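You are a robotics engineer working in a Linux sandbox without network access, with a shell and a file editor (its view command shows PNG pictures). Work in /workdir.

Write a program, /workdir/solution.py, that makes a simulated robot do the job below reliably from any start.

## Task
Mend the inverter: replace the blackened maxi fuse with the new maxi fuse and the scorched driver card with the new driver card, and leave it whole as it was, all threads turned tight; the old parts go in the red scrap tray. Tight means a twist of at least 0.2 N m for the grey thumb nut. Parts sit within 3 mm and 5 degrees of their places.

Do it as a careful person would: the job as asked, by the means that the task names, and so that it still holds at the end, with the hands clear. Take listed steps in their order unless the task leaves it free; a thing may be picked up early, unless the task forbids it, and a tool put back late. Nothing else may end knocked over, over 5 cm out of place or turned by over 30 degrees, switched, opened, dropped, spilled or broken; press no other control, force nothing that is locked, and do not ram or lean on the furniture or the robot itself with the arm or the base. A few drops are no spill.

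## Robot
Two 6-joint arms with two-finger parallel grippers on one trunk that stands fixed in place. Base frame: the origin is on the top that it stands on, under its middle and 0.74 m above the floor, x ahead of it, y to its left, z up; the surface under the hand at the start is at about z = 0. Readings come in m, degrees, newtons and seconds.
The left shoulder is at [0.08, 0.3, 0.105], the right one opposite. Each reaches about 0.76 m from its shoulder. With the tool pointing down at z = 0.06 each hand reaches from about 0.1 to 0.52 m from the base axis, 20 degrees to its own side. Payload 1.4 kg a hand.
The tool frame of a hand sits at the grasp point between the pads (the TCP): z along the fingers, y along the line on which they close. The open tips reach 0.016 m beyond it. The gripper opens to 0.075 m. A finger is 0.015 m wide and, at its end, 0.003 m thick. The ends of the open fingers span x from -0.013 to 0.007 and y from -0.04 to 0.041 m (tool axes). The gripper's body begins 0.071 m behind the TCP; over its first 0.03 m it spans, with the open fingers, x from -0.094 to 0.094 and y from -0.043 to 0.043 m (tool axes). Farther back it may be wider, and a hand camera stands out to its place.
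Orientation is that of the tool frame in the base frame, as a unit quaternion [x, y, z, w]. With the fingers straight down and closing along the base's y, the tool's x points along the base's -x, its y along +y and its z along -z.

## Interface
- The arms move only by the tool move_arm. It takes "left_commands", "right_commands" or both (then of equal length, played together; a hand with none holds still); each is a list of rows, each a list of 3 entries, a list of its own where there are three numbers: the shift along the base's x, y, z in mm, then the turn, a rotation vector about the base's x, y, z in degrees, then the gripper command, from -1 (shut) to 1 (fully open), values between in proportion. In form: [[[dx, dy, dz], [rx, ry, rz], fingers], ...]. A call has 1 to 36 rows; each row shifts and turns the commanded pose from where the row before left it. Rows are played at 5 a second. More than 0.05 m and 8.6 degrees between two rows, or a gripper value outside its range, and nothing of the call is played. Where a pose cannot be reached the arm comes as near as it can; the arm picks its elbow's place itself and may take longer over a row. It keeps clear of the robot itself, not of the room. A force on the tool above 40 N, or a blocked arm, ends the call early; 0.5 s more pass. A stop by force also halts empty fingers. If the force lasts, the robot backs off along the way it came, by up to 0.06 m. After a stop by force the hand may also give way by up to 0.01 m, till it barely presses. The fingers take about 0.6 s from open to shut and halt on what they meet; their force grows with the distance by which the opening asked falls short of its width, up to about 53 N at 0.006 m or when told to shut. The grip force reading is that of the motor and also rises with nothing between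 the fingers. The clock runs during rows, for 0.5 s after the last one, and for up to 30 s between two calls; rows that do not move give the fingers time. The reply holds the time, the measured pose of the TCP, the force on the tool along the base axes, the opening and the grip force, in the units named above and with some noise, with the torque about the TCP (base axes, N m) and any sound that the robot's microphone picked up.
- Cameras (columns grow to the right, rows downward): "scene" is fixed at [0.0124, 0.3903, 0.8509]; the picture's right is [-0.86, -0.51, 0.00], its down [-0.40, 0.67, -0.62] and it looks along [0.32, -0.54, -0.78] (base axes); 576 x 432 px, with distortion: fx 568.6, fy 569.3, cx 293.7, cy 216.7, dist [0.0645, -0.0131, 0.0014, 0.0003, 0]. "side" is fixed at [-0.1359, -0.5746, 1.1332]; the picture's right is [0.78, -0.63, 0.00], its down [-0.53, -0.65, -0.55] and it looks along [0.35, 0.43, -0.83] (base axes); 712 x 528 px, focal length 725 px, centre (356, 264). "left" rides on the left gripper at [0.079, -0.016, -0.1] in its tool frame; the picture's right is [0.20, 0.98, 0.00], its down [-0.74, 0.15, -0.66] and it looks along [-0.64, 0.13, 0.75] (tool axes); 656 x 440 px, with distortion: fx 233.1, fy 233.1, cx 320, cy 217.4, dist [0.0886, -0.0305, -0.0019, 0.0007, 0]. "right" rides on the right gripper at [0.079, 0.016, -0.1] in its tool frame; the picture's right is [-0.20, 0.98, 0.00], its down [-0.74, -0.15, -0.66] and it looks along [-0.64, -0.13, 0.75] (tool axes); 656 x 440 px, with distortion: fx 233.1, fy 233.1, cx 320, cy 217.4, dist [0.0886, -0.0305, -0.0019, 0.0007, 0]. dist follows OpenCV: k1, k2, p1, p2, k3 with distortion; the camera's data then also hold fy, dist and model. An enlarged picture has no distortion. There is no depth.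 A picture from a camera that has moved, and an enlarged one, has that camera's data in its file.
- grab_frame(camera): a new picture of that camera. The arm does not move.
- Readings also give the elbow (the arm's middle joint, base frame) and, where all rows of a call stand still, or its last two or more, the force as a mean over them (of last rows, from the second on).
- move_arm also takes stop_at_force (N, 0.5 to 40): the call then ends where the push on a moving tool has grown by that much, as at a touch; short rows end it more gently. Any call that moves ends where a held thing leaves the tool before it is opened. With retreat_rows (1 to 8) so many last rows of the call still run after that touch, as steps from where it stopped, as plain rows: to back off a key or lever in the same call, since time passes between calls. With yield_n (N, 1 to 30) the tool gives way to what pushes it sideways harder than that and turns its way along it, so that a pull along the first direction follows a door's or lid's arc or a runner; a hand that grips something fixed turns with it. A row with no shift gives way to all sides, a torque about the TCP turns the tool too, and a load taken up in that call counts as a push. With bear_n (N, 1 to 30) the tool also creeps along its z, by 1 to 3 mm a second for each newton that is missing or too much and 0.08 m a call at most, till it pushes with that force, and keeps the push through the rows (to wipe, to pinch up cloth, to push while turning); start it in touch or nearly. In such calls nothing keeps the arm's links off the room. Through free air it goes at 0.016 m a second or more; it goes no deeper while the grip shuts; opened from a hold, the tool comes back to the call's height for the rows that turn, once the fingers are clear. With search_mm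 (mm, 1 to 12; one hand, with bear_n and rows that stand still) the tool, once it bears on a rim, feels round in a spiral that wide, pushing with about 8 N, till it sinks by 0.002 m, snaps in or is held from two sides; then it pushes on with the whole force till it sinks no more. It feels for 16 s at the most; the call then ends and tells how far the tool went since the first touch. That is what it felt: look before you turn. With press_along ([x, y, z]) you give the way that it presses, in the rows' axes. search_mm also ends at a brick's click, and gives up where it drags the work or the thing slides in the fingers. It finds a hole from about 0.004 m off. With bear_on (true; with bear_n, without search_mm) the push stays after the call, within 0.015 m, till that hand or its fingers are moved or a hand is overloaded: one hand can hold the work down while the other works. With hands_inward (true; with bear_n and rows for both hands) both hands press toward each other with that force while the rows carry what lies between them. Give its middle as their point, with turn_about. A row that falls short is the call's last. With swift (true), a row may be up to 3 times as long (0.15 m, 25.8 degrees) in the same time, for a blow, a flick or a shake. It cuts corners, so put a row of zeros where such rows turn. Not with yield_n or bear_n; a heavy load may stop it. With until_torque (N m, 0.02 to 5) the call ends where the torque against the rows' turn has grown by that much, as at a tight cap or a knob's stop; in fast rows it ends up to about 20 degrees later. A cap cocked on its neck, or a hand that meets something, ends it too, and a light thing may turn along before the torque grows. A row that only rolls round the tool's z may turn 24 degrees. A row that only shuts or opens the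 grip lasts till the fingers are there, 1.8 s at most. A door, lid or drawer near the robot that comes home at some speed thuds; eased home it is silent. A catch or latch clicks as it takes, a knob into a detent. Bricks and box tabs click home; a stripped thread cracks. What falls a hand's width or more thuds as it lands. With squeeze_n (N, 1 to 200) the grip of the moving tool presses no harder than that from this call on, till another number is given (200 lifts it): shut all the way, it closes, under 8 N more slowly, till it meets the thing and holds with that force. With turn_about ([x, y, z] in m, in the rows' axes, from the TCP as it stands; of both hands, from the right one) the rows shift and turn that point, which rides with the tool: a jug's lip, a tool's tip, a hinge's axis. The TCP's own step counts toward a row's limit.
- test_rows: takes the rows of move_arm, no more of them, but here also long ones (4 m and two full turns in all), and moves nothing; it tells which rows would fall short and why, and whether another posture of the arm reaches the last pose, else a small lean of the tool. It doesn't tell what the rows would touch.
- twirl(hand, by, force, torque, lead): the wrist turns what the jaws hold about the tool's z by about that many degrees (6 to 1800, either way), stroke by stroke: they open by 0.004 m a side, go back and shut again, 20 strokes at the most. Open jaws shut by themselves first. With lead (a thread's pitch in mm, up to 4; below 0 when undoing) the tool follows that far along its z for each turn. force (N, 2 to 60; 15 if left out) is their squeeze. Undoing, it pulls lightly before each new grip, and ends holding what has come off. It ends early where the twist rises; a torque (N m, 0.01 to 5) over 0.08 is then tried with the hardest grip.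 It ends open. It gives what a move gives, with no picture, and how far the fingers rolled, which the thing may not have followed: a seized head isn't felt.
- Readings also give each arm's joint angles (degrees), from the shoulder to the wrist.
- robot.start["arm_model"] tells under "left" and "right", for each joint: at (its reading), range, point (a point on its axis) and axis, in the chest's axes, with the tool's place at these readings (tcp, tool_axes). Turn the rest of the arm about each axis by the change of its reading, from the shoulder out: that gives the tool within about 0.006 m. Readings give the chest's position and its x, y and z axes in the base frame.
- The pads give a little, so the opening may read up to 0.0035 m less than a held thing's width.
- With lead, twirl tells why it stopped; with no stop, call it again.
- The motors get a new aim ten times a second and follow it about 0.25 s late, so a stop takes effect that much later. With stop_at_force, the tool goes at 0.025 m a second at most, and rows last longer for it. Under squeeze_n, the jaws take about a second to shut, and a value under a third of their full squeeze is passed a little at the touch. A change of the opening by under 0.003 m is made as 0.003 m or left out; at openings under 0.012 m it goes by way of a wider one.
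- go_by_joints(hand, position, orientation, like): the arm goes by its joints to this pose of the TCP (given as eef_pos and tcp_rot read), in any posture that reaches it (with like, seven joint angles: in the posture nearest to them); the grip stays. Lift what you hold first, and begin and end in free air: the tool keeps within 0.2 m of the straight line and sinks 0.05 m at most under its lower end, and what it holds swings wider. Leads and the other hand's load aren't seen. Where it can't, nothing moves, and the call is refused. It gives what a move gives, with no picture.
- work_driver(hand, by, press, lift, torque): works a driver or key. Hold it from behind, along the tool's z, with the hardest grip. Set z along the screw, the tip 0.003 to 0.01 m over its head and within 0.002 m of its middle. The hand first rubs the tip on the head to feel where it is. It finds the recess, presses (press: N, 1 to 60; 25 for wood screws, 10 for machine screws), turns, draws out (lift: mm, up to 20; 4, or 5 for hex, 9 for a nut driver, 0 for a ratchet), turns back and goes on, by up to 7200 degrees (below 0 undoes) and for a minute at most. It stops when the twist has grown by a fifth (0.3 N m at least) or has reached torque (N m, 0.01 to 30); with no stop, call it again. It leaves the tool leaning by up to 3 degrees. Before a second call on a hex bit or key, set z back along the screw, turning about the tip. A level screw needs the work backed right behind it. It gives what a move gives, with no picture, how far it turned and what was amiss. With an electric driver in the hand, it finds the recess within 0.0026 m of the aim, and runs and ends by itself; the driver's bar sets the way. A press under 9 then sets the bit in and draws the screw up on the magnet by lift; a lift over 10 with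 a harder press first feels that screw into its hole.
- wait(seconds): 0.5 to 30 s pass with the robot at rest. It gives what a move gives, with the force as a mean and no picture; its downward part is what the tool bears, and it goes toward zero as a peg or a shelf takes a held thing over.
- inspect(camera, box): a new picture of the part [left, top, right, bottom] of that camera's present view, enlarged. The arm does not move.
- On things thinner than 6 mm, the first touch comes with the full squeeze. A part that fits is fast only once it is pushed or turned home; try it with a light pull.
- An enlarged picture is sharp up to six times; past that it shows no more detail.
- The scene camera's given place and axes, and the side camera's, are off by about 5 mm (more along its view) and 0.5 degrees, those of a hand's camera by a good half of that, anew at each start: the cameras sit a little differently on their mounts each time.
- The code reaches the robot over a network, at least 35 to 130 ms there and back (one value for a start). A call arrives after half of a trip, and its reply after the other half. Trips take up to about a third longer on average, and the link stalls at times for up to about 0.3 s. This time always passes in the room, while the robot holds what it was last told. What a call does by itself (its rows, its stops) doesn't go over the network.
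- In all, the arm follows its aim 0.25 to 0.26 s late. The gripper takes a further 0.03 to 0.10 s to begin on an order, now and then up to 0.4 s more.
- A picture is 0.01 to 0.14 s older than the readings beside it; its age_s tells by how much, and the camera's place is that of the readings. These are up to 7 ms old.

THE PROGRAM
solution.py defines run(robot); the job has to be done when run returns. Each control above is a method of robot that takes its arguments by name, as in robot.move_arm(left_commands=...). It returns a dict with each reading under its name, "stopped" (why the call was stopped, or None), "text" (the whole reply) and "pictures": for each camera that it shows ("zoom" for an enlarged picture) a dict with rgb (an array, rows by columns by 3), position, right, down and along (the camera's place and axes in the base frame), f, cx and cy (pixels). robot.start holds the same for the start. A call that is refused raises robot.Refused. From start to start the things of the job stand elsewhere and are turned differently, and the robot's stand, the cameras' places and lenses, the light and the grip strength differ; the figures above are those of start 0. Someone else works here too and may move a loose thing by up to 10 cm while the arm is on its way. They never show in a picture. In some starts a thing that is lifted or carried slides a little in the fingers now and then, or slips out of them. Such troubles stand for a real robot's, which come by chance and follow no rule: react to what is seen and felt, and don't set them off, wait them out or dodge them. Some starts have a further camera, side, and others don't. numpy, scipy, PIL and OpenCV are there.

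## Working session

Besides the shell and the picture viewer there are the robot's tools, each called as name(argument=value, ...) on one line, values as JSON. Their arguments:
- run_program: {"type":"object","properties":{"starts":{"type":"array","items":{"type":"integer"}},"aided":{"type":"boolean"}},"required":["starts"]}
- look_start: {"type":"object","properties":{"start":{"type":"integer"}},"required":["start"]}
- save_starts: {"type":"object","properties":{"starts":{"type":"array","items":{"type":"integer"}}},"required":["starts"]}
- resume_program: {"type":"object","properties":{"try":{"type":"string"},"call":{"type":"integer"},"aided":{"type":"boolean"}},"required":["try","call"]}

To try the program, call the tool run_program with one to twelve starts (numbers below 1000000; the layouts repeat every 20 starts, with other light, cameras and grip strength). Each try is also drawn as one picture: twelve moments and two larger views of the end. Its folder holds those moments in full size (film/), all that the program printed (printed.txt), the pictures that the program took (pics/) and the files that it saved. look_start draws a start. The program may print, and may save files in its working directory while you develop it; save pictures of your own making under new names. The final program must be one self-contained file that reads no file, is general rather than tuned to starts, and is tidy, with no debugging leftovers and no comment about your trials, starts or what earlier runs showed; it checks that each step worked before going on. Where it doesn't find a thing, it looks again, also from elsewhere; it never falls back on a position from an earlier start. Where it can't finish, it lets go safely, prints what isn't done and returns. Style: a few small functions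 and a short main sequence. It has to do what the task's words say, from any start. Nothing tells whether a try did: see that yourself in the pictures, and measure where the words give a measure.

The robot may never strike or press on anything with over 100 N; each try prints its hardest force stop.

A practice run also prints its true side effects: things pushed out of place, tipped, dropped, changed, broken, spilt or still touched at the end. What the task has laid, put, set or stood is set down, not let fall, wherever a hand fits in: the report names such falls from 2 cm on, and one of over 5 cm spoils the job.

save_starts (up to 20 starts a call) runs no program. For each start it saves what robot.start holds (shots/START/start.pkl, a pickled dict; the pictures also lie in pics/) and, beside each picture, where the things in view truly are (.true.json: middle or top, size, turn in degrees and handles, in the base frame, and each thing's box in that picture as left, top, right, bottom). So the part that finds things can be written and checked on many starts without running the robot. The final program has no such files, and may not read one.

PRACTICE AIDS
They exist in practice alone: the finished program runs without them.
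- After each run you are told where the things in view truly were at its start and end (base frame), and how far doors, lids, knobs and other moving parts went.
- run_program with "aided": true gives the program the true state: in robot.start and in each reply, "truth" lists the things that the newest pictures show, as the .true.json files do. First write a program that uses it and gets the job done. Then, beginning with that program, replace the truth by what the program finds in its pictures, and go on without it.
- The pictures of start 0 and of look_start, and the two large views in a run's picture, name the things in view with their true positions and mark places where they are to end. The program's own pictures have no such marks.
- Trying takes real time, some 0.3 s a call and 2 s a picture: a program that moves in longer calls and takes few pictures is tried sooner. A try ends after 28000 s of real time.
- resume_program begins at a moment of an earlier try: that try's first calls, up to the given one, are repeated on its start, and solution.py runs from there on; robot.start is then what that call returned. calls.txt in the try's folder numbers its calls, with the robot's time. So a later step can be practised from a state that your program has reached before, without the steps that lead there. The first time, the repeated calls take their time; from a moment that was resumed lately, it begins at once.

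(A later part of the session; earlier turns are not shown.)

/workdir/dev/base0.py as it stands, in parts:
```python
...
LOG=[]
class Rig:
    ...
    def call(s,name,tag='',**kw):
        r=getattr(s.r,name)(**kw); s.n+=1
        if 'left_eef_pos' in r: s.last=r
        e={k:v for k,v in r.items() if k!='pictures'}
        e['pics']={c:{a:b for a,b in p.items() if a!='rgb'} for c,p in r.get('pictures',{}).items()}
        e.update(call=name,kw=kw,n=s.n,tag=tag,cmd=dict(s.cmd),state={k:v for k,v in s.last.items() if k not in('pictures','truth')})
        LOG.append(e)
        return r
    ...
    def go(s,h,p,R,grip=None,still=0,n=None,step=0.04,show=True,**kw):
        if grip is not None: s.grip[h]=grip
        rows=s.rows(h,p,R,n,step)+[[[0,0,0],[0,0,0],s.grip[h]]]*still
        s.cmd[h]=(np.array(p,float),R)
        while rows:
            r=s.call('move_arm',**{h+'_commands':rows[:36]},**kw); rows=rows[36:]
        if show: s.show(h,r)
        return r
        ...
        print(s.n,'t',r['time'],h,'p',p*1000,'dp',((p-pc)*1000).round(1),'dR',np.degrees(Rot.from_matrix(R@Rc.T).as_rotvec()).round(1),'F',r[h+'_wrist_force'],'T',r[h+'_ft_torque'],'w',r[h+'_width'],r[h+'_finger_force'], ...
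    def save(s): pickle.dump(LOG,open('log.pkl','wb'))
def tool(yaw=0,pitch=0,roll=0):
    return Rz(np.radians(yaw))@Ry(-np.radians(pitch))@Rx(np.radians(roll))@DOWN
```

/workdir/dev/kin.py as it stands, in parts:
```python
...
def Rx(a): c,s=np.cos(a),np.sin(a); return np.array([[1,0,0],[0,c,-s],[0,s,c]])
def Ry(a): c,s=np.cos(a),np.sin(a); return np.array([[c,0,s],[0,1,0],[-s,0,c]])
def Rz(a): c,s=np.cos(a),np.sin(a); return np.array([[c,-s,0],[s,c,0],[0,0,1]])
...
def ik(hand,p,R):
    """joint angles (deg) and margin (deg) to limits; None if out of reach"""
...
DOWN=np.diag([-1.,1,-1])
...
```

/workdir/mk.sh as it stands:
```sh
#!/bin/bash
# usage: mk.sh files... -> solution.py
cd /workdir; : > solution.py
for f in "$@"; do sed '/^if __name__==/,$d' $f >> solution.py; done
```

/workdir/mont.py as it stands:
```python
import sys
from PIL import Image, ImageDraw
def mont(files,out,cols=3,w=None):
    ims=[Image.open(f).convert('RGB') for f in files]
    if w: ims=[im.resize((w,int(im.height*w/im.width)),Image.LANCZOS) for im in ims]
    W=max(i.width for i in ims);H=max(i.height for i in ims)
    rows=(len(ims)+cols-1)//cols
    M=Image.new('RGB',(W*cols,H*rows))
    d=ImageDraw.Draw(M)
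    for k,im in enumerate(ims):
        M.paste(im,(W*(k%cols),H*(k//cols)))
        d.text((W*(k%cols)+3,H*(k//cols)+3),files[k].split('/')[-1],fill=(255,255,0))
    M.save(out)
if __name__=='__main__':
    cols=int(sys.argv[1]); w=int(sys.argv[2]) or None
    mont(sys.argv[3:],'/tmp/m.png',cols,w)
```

View /tmp/m.png

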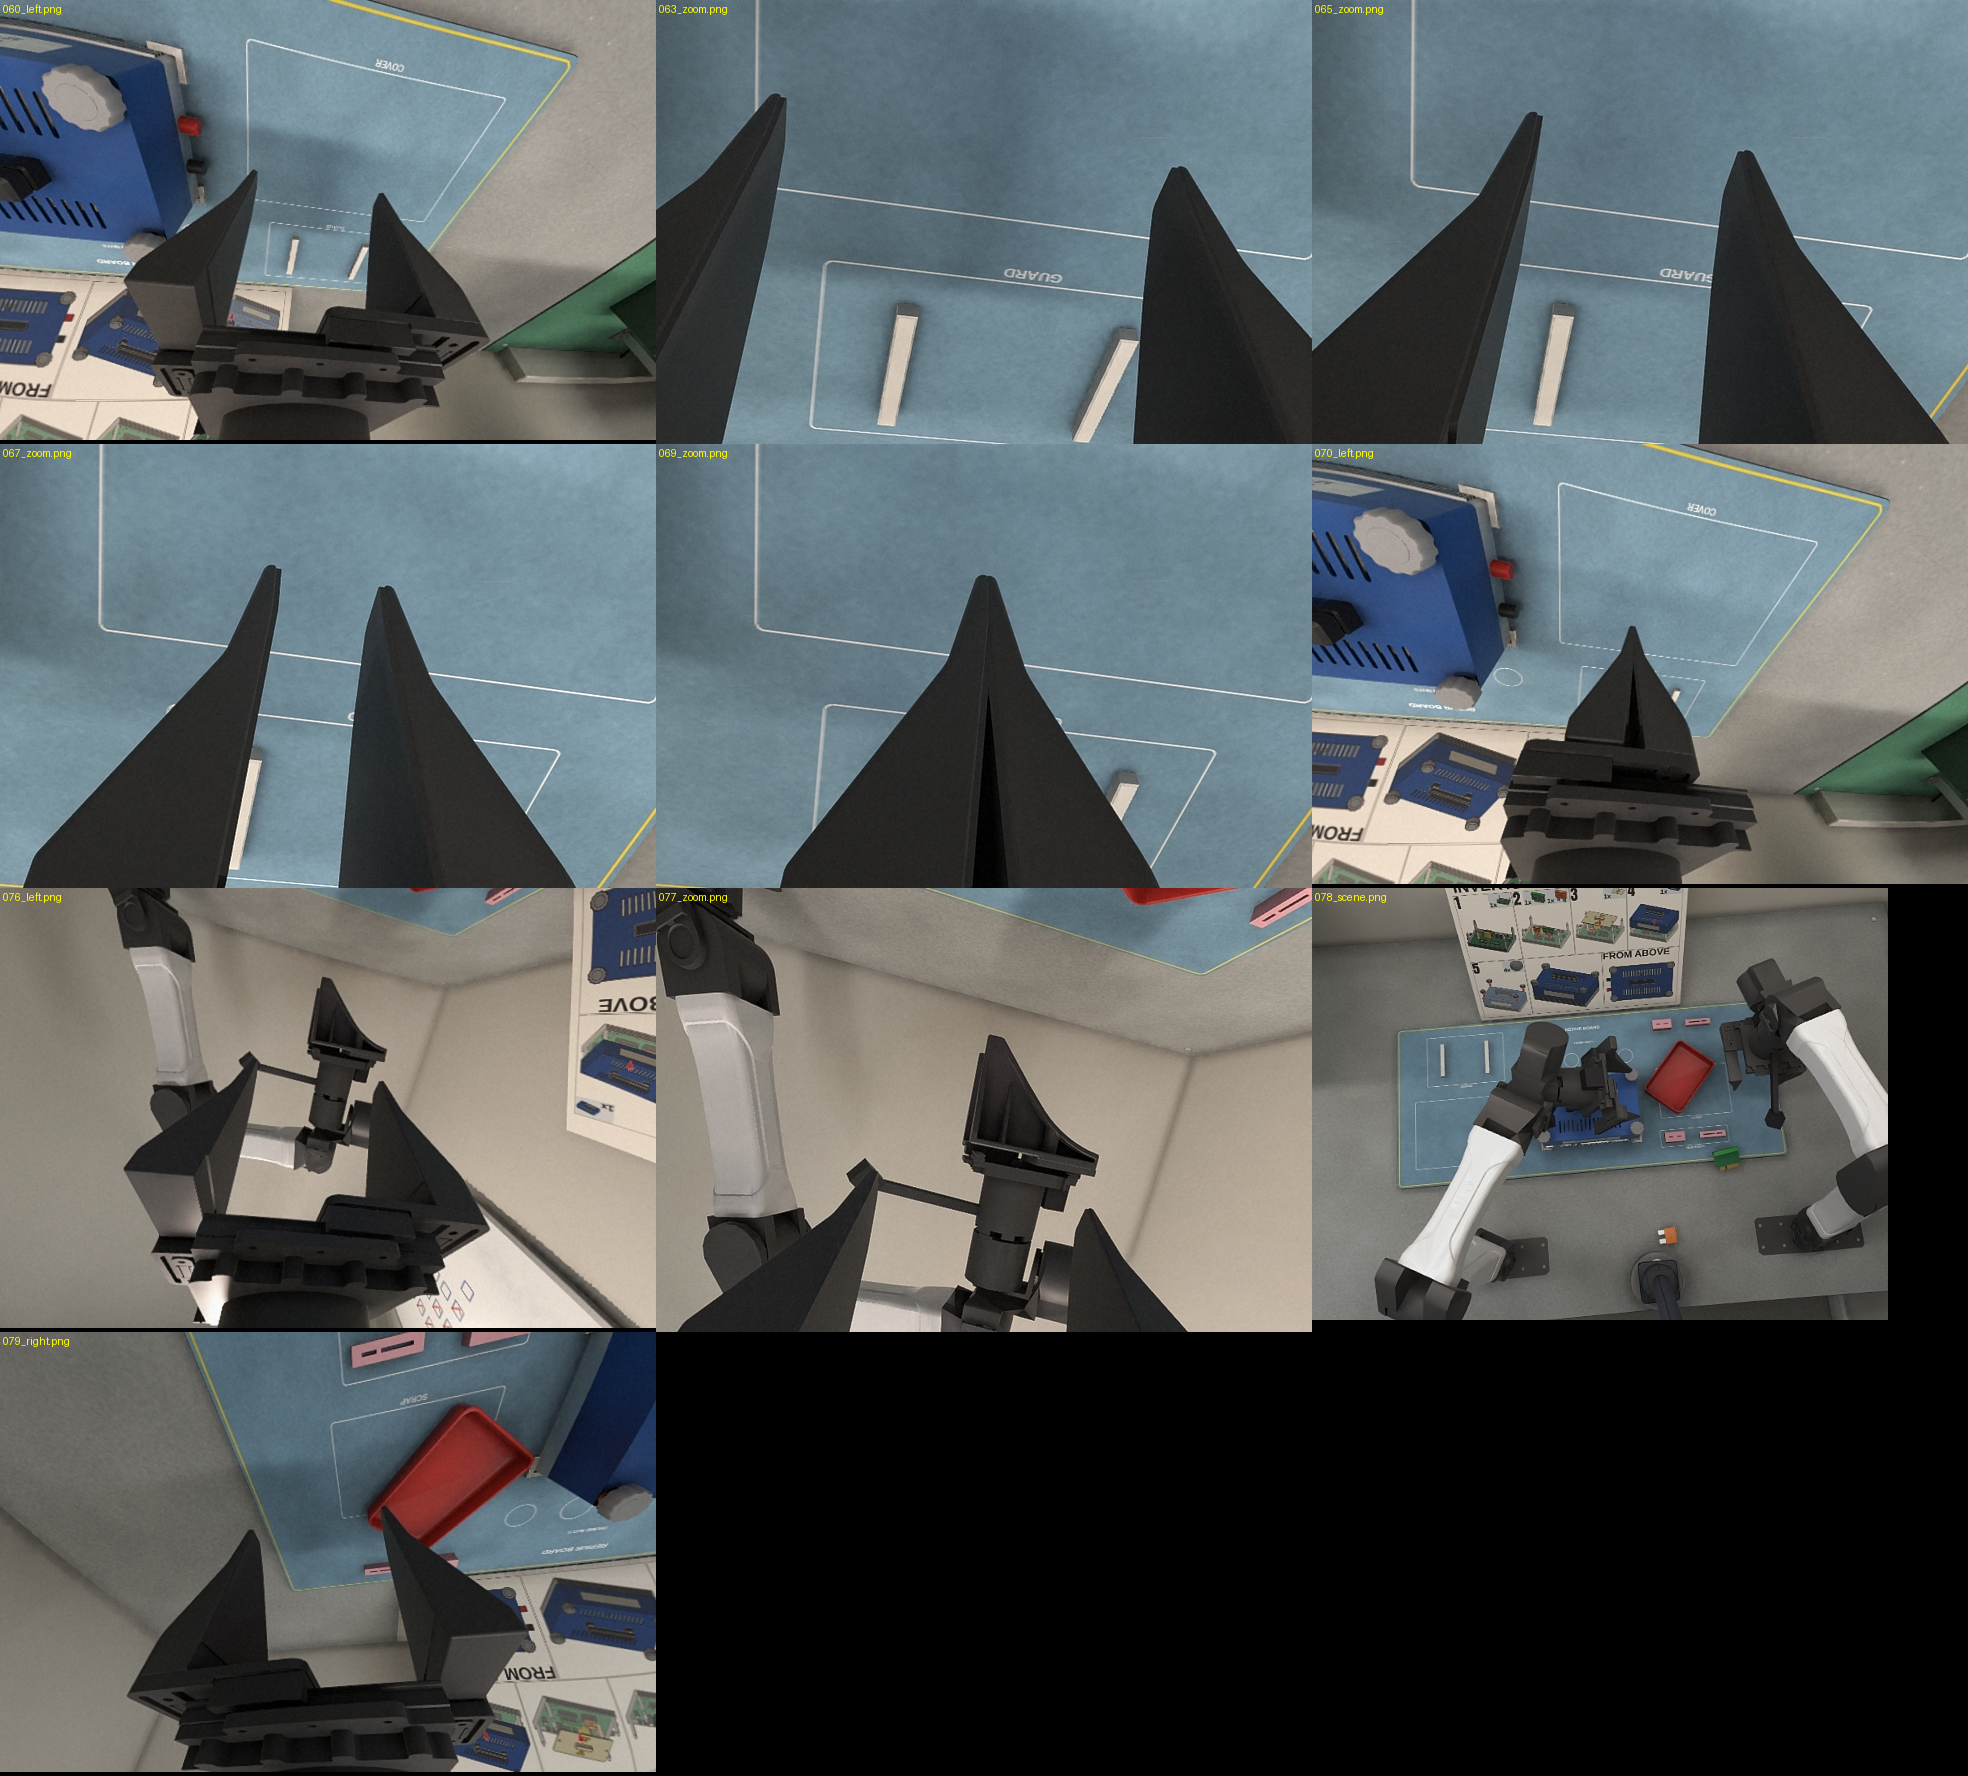

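```bash
cd /workdir; cat > dev/e2.py <<'E'
def run(robot):
    g=Rig(robot)
    try:
        g.go('left',[0.12,0.52,0.15],tool(75,10),show=False)
        g.go('right',[0.12,-0.52,0.15],tool(-75,10),show=False)
        for x in range(80,480,100):
            for y in (95,170,245):
                g.call('inspect',tag='scene',camera='scene',box=[x,y,x+110,y+83])
        rng=np.random.default_rng(1)
        for h,sg in (('left',1),('right',-1)):
            g.go(h,[0.3,0.3*sg,0.16],tool(0,10),show=False)
            k=0
            while k<22:
                p=rng.uniform([0.2,-0.05 if h=='left' else -0.3,0.15],[0.42,0.38 if h=='left' else 0.1,0.2])
                rad=np.degrees(np.arctan2(p[1]-0.3*sg,p[0]-0.06))
                R=Rz(np.radians(rad))@Ry(-np.radians(rng.uniform(0,25)))@Rx(np.radians(rng.uniform(-10,10)))@Rz(np.radians(rng.uniform(-100,100)))@DOWN
                if ik(h,p,R)[1]<3: continue
                k+=1
                g.go(h,p,R,still=1,show=False)
                g.call('grab_frame',tag='hand',camera=h)
            g.go(h,[0.3,0.3*sg,0.16],tool(0,10),show=False)
            g.go(h,[0.12,0.52*sg,0.15],tool(75*sg,10),show=False)
    finally: g.save()
E
python3 - <<'E'
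import re
s=open('/workdir/dev/base0.py').read()
s=s.replace("{a:b for a,b in p.items() if a!='rgb'}","dict(p)")
s=s.replace("def save(s): pickle.dump(LOG,open('log.pkl','wb'))","""def save(s):
        import cv2
        for e in LOG:
            for p in e['pics'].values():
                if not isinstance(p['rgb'],bytes): p['rgb']=cv2.imencode('.png',p['rgb'])[1].tobytes()
        pickle.dump(LOG,open('log.pkl','wb'))""")
open('/workdir/dev/base0.py','w').write(s)
E
./mk.sh dev/kin.py dev/base0.py dev/e2.py; df -h /workdir | tail -1
```

```text
/dev/vda        252G  1.5G   80G   2% /
```

run_program(starts=[9])

```text
start 9: the program ran to its end; ended at 144 s after 108 calls; force stops 0; side effects: none; picture: runs/004_start9/film.png
truly, at the start (base frame, m): inverter guard middle [0.325, 0.1, 0.069], turned -90.0 degrees; inverter cover middle [0.325, 0.1, 0.067], turned -90.0 degrees; new maxi fuse middle [0.076, -0.03, 0.005], turned 4.0 degrees; new driver card middle [0.211, -0.163, 0.012], turned 99.0 degrees; grey thumb nut middle [0.274, 0.186, 0.088], turned -90.0 degrees; grey thumb nut middle [0.376, 0.186, 0.088], turned -90.0 degrees; grey thumb nut middle [0.273, 0.014, 0.088], turned -90.0 degrees; grey thumb nut middle [0.376, 0.014, 0.088], turned -90.0 degrees; inv scrap top [0.383, -0.087, 0.012], turned -41.0 degrees; inverter chassis middle [0.325, 0.106, 0.048], turned -90.0 degrees; repair kit board middle [0.375, 0.1, 0.011], turned -90.0 degrees; red scrap tray middle [0.383, -0.087, 0.021], turned -41.0 degrees; inverter leaflet middle [0.643, 0.1, 0.133], turned -90.0 degrees
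truly, at the end (base frame, m): inverter guard middle [0.325, 0.1, 0.069], turned -90.0 degrees; inverter cover middle [0.325, 0.1, 0.067], turned -90.0 degrees; new maxi fuse middle [0.076, -0.03, 0.005], turned 4.0 degrees; new driver card middle [0.211, -0.163, 0.012], turned 99.0 degrees; grey thumb nut middle [0.274, 0.186, 0.088], turned -90.0 degrees; grey thumb nut middle [0.376, 0.186, 0.088], turned -90.0 degrees; grey thumb nut middle [0.273, 0.014, 0.088], turned -90.0 degrees; grey thumb nut middle [0.376, 0.014, 0.088], turned -90.0 degrees; inv scrap top [0.383, -0.087, 0.012], turned -41.0 degrees
```

```bash
cd /workdir; d=$(ls -d runs/* | tail -1); du -sh $d; python3 mont.py 6 328 $(ls $d/pics/*_left.png $d/pics/*_right.png | grep -v 000_ | head -36)
```

```text
49M	runs/004_start9
```

View /tmp/m.png

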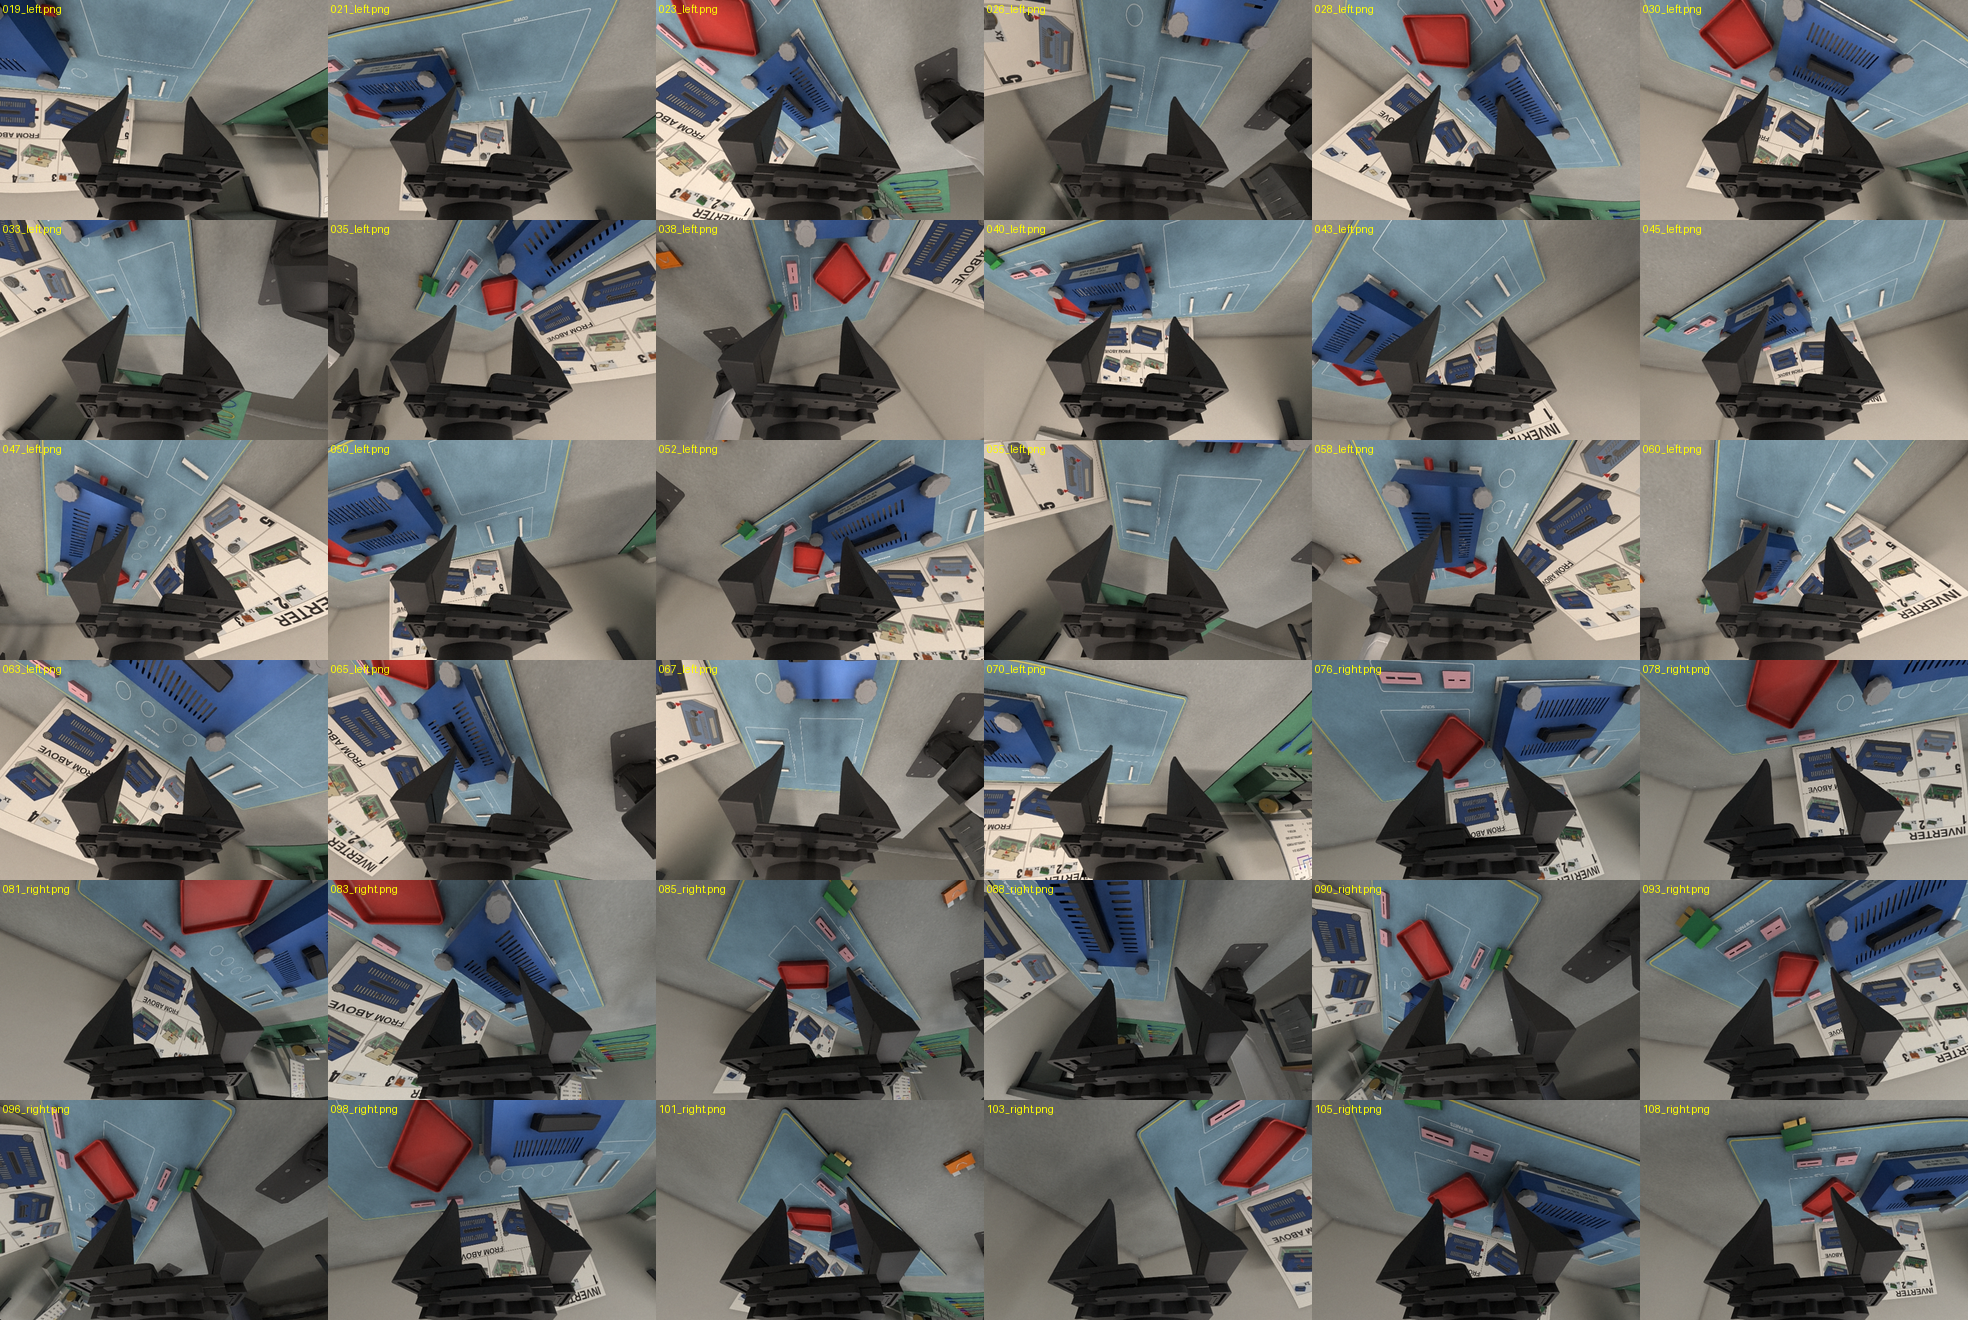

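```bash
cd /workdir; cat > dev/dl.py <<'E'
import pickle, numpy as np, cv2, glob, sys
sys.path.insert(0,'/workdir/dev')
def load(run):
    d=glob.glob(f'/workdir/runs/{run:03d}_*')[0]
    L=pickle.load(open(d+'/log.pkl','rb'))
    for e in L:
        for p in e.get('pics',{}).values():
            if isinstance(p.get('rgb'),bytes): p['rgb']=cv2.imdecode(np.frombuffer(p['rgb'],np.uint8),1)
    return L
def proj(p,X):
    R=np.array([p['right'],p['down'],p['along']]); U,_,V=np.linalg.svd(R); R=U@V
    c=(X-p['position'])@R.T; x=c[...,0]/c[...,2]; y=c[...,1]/c[...,2]
    if 'dist' in p:
        k1,k2,p1,p2,k3=p['dist']; r=x*x+y*y; k=1+k1*r+k2*r*r
        x,y=x*k+2*p1*x*y+p2*(r+2*x*x),y*k+p1*(r+2*y*y)+2*p2*x*y
    return np.stack([p['f']*x+p['cx'],p.get('fy',p['f'])*y+p['cy']],-1)
def save(name,rgb): cv2.imwrite(name,np.ascontiguousarray(rgb[...,::-1]))
E
cat > /tmp/a.py <<'E'
import sys; sys.path.insert(0,'/workdir/dev')
from dl import *
L=load(4)
# ortho: columns = -y, rows = -x ; 2.4 px/mm ; inverter frame origin (0.325,0.1)
S=2400
ys=0.1+0.4-np.arange(int(0.8*S))/S; xs=0.325+0.23-np.arange(int(0.36*S))/S
X=np.stack(np.broadcast_arrays(xs[:,None],ys[None,:],0.008),-1)
out=np.zeros(X.shape,np.uint8)
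for e in L:
    if e['tag']=='scene':
        p=e['pics']['zoom']; uv=proj(p,X).astype(np.float32)
        im=cv2.remap(p['rgb'],uv[...,0],uv[...,1],cv2.INTER_LINEAR)
        m=(uv[...,0]>1)&(uv[...,0]<574)&(uv[...,1]>1)&(uv[...,1]<p['rgb'].shape[0]-2)
        out[m]=im[m]
save('/tmp/ortho.png',out)
E
python3 /tmp/a.py
```

```text
(no output)
```

View /tmp/ortho.png

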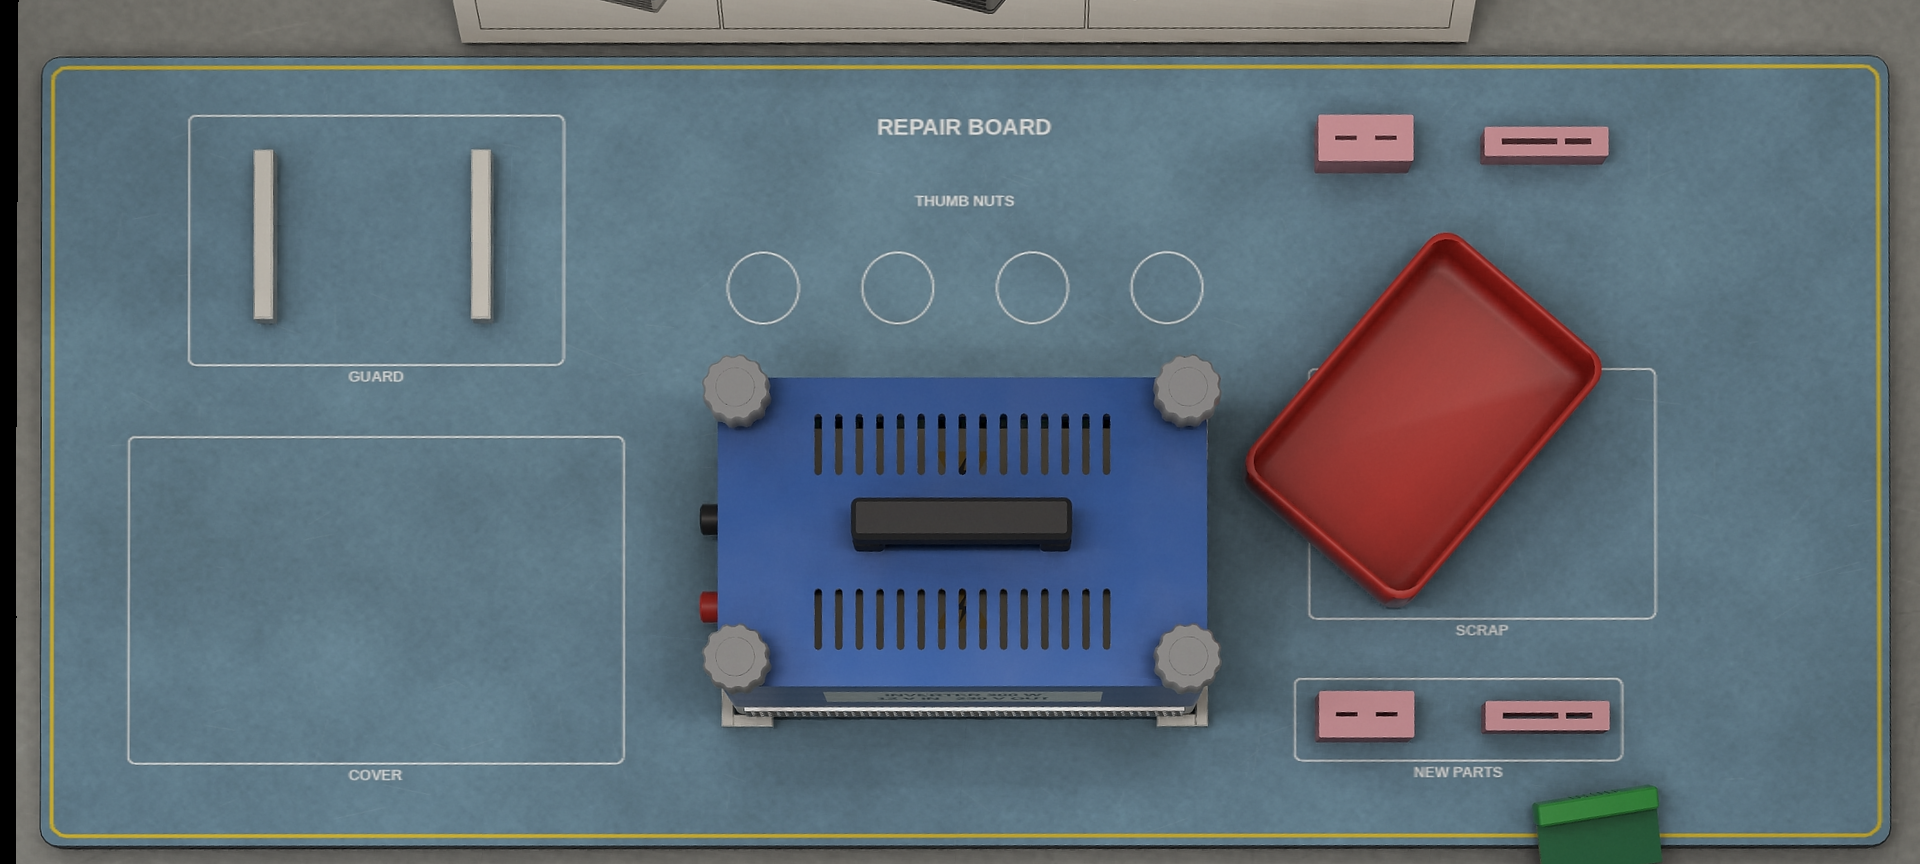

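```bash
cd /workdir; cat > dev/vis0.py <<'E'
import numpy as np, cv2
from scipy.spatial.transform import Rotation as Rot
def ortho(R):
    U,_,V=np.linalg.svd(R); return U@V
def H(R=np.eye(3),p=(0,0,0)):
    T=np.eye(4); T[:3,:3]=R; T[:3,3]=p; return T
def inv(T): return H(T[:3,:3].T,-T[:3,:3].T@T[:3,3])
def tf(T,X): return X@T[:3,:3].T+T[:3,3]
def twist(d): return H(Rot.from_rotvec(d[3:]).as_matrix(),d[:3])
def untwist(T): return np.r_[T[:3,3],Rot.from_matrix(T[:3,:3]).as_rotvec()]
def campose(p): return H(ortho(np.array([p['right'],p['down'],p['along']]).T),np.array(p['position'])*1000)
def pix(p,c):
    z=np.maximum(c[...,2],1e-3); x=c[...,0]/z; y=c[...,1]/z
    if 'dist' in p:
        k1,k2,p1,p2,k3=p['dist']; r=np.minimum(x*x+y*y,2.9); k=1+k1*r+k2*r*r
        x,y=x*k+2*p1*x*y+p2*(r+2*x*x),y*k+p1*(r+2*y*y)+2*p2*x*y
    return np.stack([p['f']*x+p['cx'],p.get('fy',p['f'])*y+p['cy']],-1)
def seg(a,b,step=4,trim=0):
    a,b=np.array(a,float),np.array(b,float); L=np.linalg.norm(b-a); t=(b-a)/L
    n=max(1,int((L-2*trim)/step)); s=trim+(np.arange(n)+.5)*(L-2*trim)/n
    return np.c_[a+s[:,None]*t,np.tile(t,(n,1))]
def ring(c,r,n=24):
    a=np.arange(n)*2*np.pi/n
    return np.c_[c[0]+r*np.cos(a),c[1]+r*np.sin(a),np.full(n,c[2]),-np.sin(a),np.cos(a),0*a]
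RECTS=[[-110,210,-380.5,380.5],[-79.8,56.2,142,348.5],[86.2,190.2,166.9,323.3],[-19.4,84.6,-287.7,-143.5],[-78.5,-44.6,-274,-137.5]]
def board(rects=RECTS,circ=(118.3,84,28,-28,-84,15)):
    S=[];ids=[]
    for k,(x0,x1,y0,y1) in enumerate(rects):
        for j,(a,b) in enumerate([((x0,y0),(x0,y1)),((x1,y0),(x1,y1)),((x0,y0),(x1,y0)),((x0,y1),(x1,y1))]):
            s=seg((*a,8),(*b,8),5,6); S.append(s); ids+=[4*k+j]*len(s)
    for y in circ[1:5]:
        S.append(ring((circ[0],y,8),circ[5],16)); ids+=[20]*16
    return np.vstack(S),np.array(ids)
def sample(img,uv):
    sh=uv.shape[:-1]; uv=uv.reshape(-1,sh[-1],2).astype(np.float32)
    o=cv2.remap(img,uv[...,0],uv[...,1],cv2.INTER_LINEAR,borderMode=cv2.BORDER_CONSTANT)
    return o.reshape(sh+img.shape[2:])
def ridge_img(rgb):
    f=rgb.astype(np.float32); r=cv2.GaussianBlur(f[...,0],(0,0),0.6)
    k=np.ones((7,7),np.uint8)
    op=cv2.morphologyEx(cv2.GaussianBlur(f,(0,0),0.6),cv2.MORPH_OPEN,k)
    top=(r-op[...,0])/(op[...,1]+20)
    g=op[...,1]+1; ok=(op[...,0]/g<0.93)&(op[...,0]/g>0.5)&(op[...,2]/g>0.98)&(op[...,2]/g<1.35)&(g>45)
    return top*cv2.dilate(ok.astype(np.uint8),np.ones((3,3),np.uint8))
def normals(p,T,M):
    c=tf(T,M[:,:3]); uv=pix(p,c); d=pix(p,c+M[:,3:6]@T[:3,:3].T*0.5)-uv
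    d/=np.linalg.norm(d,axis=1,keepdims=True)+1e-9
    h,w=p['rgb'].shape[:2]
    ok=(c[:,2]>20)&(uv[:,0]>3)&(uv[:,0]<w-4)&(uv[:,1]>3)&(uv[:,1]<h-4)&(np.hypot(c[:,0],c[:,1])<1.7*c[:,2])
    return uv,np.c_[-d[:,1],d[:,0]],ok
def match(p,img,T,M,rng):
    uv,n,ok=normals(p,T,M); s=np.arange(-rng,rng+.01,.5)
    pr=sample(img,uv[:,None]+n[:,None]*s[None,:,None])
    k=np.argmax(pr*(1-0.3*np.abs(s)/rng),1); i=np.arange(len(M)); ok&=(k>1)&(k<len(s)-2); k=np.clip(k,2,len(s)-3)
    a,b,c=pr[i,k-2],pr[i,k],pr[i,k+2]
    ok&=(b>0.07)&(a>0)&(c>0)
    off=s[k]+np.clip(0.5*(a-c)/np.minimum(a-2*b+c,-1e-6),-1,1)
    return uv+n*off[:,None],n,ok
def fit(p,C,M,img=None,sig=(15,15,15,.1,.1,.1),ranges=(8,5,3,2)):
    """C: camera pose in model frame"""
    img=ridge_img(p['rgb']) if img is None else img
    C0=C; W0=np.diag(1/np.array(sig)**2)
    for rng in ranges:
        tg,n,ok=match(p,img,inv(C),M,rng); P=M[ok,:3]; tg,n=tg[ok],n[ok]
        for it in range(4):
            c=tf(inv(C),P); f=lambda c:((pix(p,c)-tg)*n).sum(1); r=f(c)
            G=np.stack([(f(c+e*.01)-r)/.01 for e in np.eye(3)],1); J=-np.c_[G,np.cross(c,G)]
            w=1/(1+(r/(rng/5))**2)**2/(rng/4)**2
            A=J.T@(J*w[:,None])+W0; d=-np.linalg.solve(A,J.T@(w*r)+W0@untwist(inv(C0)@C))
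            C=C@twist(d)
    return C,dict(r=r,ok=ok,tg=tg,n=n,cov=np.linalg.inv(A),inl=(np.abs(r)<.7).sum())
def coarse(p,C,M,img,span=7):
    dt=cv2.distanceTransform((img<0.12).astype(np.uint8),cv2.DIST_L2,3); sc=np.exp(-dt**2/(2*3.**2)).astype(np.float32)
    uv,n,ok=normals(p,inv(C),M); c=tf(inv(C),M[ok][::2,:3])
    a=np.arange(-span,span+.1,1.); G=np.radians(np.stack(np.meshgrid(a,a,a[::2]),-1).reshape(-1,3))
    Rs=Rot.from_rotvec(G).as_matrix()
    s=sample(sc,pix(p,np.einsum('nj,gjk->gnk',c,Rs))).sum(1)
    return [C@H(Rs[i]) for i in np.argsort(-s)[:6]]
E
cat > /tmp/a.py <<'E'
import sys; sys.path.insert(0,'/workdir/dev')
from dl import *; from vis0 import *; from kin import *
L=load(4); M,ids=board(); B=H(p=(325,100,0)); res=[]; ims=[]
for e in L:
    if e['tag']!='hand': continue
    h=e['kw']['camera']; p=e['pics'][h]; C0=inv(B)@campose(p); img=ridge_img(p['rgb'])
    C,inf=max((fit(p,c,M,img) for c in coarse(p,C0,M,img)),key=lambda x:x[1]['inl'])
    d=(C[:3,3]-C0[:3,3]); w=np.degrees(Rot.from_matrix(C[:3,:3]@C0[:3,:3].T).as_rotvec())
    r=inf['r']; print(e['n'],h,inf['inl'],len(r),'rms %.2f'%np.sqrt(np.mean(r[abs(r)<.7]**2)),d.round(1),w.round(1),np.sqrt(np.diag(inf['cov']))[:3].round(2))
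    res.append((e,h,C,inf))
    im=p['rgb'].copy(); uv,n,ok=normals(p,inv(C),M)
    for q in uv[ok]: cv2.circle(im,(int(q[0]+.5),int(q[1]+.5)),1,(255,0,0),-1)
    ims.append(im)
pickle.dump(res,open('/tmp/res4.pkl','wb'))
save('/tmp/m.png',np.vstack([np.hstack(ims[i:i+3]) for i in (0,24)]))
E
python3 /tmp/a.py
```

```text
17 left 211 234 rms 0.23 [-4.5 -4.4  4.2] [2.2 1.5 1.1] [0.41 0.36 0.27]
19 left 248 280 rms 0.26 [-1.4 -0.3  7.7] [3.1 1.  0.8] [0.23 0.36 0.13]
21 left 220 243 rms 0.28 [-0.1 -1.6 -1.9] [ 3.4 -1.1  0.1] [0.55 1.04 0.34]
23 left 221 249 rms 0.26 [ 3.  -6.9 -1.3] [2.7 1.9 0. ] [0.51 0.59 0.18]
25 left 209 264 rms 0.25 [-0.9 -3.2 -4.1] [ 3.4 -0.9  0.9] [0.37 0.57 0.14]
27 left 251 259 rms 0.19 [-1.1 -3.2 -1.2] [ 3.5 -0.8  0.5] [0.46 0.42 0.25]
29 left 239 246 rms 0.21 [-0.4 -4.9 -0.7] [1.8 2.1 0.7] [0.44 0.74 0.25]
31 left 160 178 rms 0.27 [ 1.4  1.7 10.5] [ 3.3 -1.3  1.5] [0.76 0.87 0.36]
33 left 137 154 rms 0.34 [ 4.9  1.2 13.1] [ 3.3 -1.6  0.9] [0.97 0.96 0.44]
35 left 255 266 rms 0.17 [-3.   1.1  2.5] [ 3.2 -0.1  1. ] [0.26 0.37 0.18]
37 left 279 282 rms 0.23 [-0.6 -3.3  9.7] [2.6 0.3 0.2] [0.31 0.34 0.17]
39 left 278 331 rms 0.26 [-3.   4.8  5.7] [ 2.7 -0.9  0.4] [0.43 0.6  0.3 ]
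41 left 211 221 rms 0.27 [-3.4 -2.3  9.1] [ 3.1 -1.   0.3] [0.64 0.71 0.23]
43 left 217 228 rms 0.19 [-1.2 -2.4  7.7] [3.  0.7 0.1] [0.44 0.45 0.23]
45 left 181 205 rms 0.24 [-0.1  0.1  1.5] [ 3.6 -2.4  0.2] [0.4  0.51 0.18]
47 left 230 273 rms 0.21 [ 1.5 -7.2 -1.2] [2.4 2.  0.4] [0.46 0.47 0.19]
49 left 160 167 rms 0.28 [-0.9  1.8 11.3] [ 3.4 -0.7  1.1] [0.6  0.41 0.2 ]
51 left 271 279 rms 0.19 [-1.6 -0.1  8.5] [2.7 0.  0.4] [0.46 0.27 0.2 ]
53 left 280 281 rms 0.24 [-1.9 -1.8 -1.2] [3.5 0.1 0.8] [0.38 0.3  0.23]
55 left 195 201 rms 0.19 [ 1.3 -4.2 -0.7] [3.3 0.1 0.9] [1.   0.61 0.68]
57 left 220 244 rms 0.30 [ 0.6 -5.8  0.4] [2.5 1.4 0.1] [0.68 0.42 0.22]
59 left 221 242 rms 0.31 [-1.1 -2.9  8.7] [2.  1.8 0.2] [0.67 0.64 0.25]
64 right 344 351 rms 0.27 [ 0.6  0.7 -2.6] [-1.6 -0.6  0.9] [0.2  0.3  0.11]
66 right 142 155 rms 0.31 [-0.8  2.9 -1.4] [-1.8  0.1  1. ] [0.41 0.48 0.36]
68 right 241 248 rms 0.23 [-0.2  1.9  3.2] [-1.5  0.2  0.8] [0.61 1.02 0.86]
70 right 242 259 rms 0.31 [ 0.5  2.3 -1.4] [-1.8 -0.5  1.1] [0.45 0.62 0.14]
72 right 342 372 rms 0.25 [1.5 1.  5.4] [-1.4  0.5  1. ] [0.31 0.5  0.16]
74 right 266 274 rms 0.24 [ 0.8  3.4 -1.3] [-2.1 -0.9  0.6] [0.47 0.56 0.34]
76 right 363 373 rms 0.28 [2.1 2.4 4.2] [-1.8  0.1  1. ] [0.54 0.36 0.38]
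78 right 196 203 rms 0.14 [-0.8  1.5 -5.4] [-1.9 -0.8  1.2] [0.32 0.43 0.16]
80 right 341 359 rms 0.26 [1.6 0.7 3.4] [-1.9  0.   0.7] [0.43 0.29 0.35]
82 right 310 315 rms 0.23 [-1.5  3.4 -3.1] [-1.7 -0.8  1.1] [0.24 0.35 0.19]
84 right 231 254 rms 0.23 [-0.5  0.5  2.2] [-1.6 -0.1  0.7] [0.4  0.69 0.33]
86 right 153 159 rms 0.21 [-0.9 -0.2  0.4] [-0.7  0.3  1.4] [0.36 0.43 0.55]
88 right 190 214 rms 0.28 [ 1.  -0.5 -1.6] [-1.1 -0.4  1.2] [0.31 0.41 0.15]
90 right 157 177 rms 0.32 [ 0.1 -3.8 -1.6] [-1.2 -0.3  1.8] [0.43 0.64 0.38]
92 right 206 211 rms 0.26 [ 0.4 -0.6  0.3] [-0.7  0.8  1. ] [0.29 0.32 0.27]
94 right 170 201 rms 0.31 [-0.9 -4.5  4.2] [-0.8  0.2  1.3] [0.42 0.77 0.38]
96 right 332 350 rms 0.27 [-0.5  2.  -1.4] [-2.1 -0.7  0.8] [0.25 0.27 0.22]
98 right 221 225 rms 0.20 [-0.5  1.  -4.9] [-1.9 -0.9  1.4] [0.28 0.28 0.1 ]
100 right 312 338 rms 0.21 [1.  0.8 0.2] [-1.8 -0.5  0.9] [0.35 0.5  0.33]
102 right 211 227 rms 0.30 [ 1.5 -1.3  1.1] [-1.2  0.5  1. ] [0.46 0.45 0.23]
104 right 358 395 rms 0.20 [0.3 1.3 0.6] [-2.  -0.9  0.8] [0.29 0.22 0.29]
106 right 218 234 rms 0.31 [ 8.7 -2.1  8.8] [-1.1  2.4  1.3] [1.34 0.72 0.31]
```

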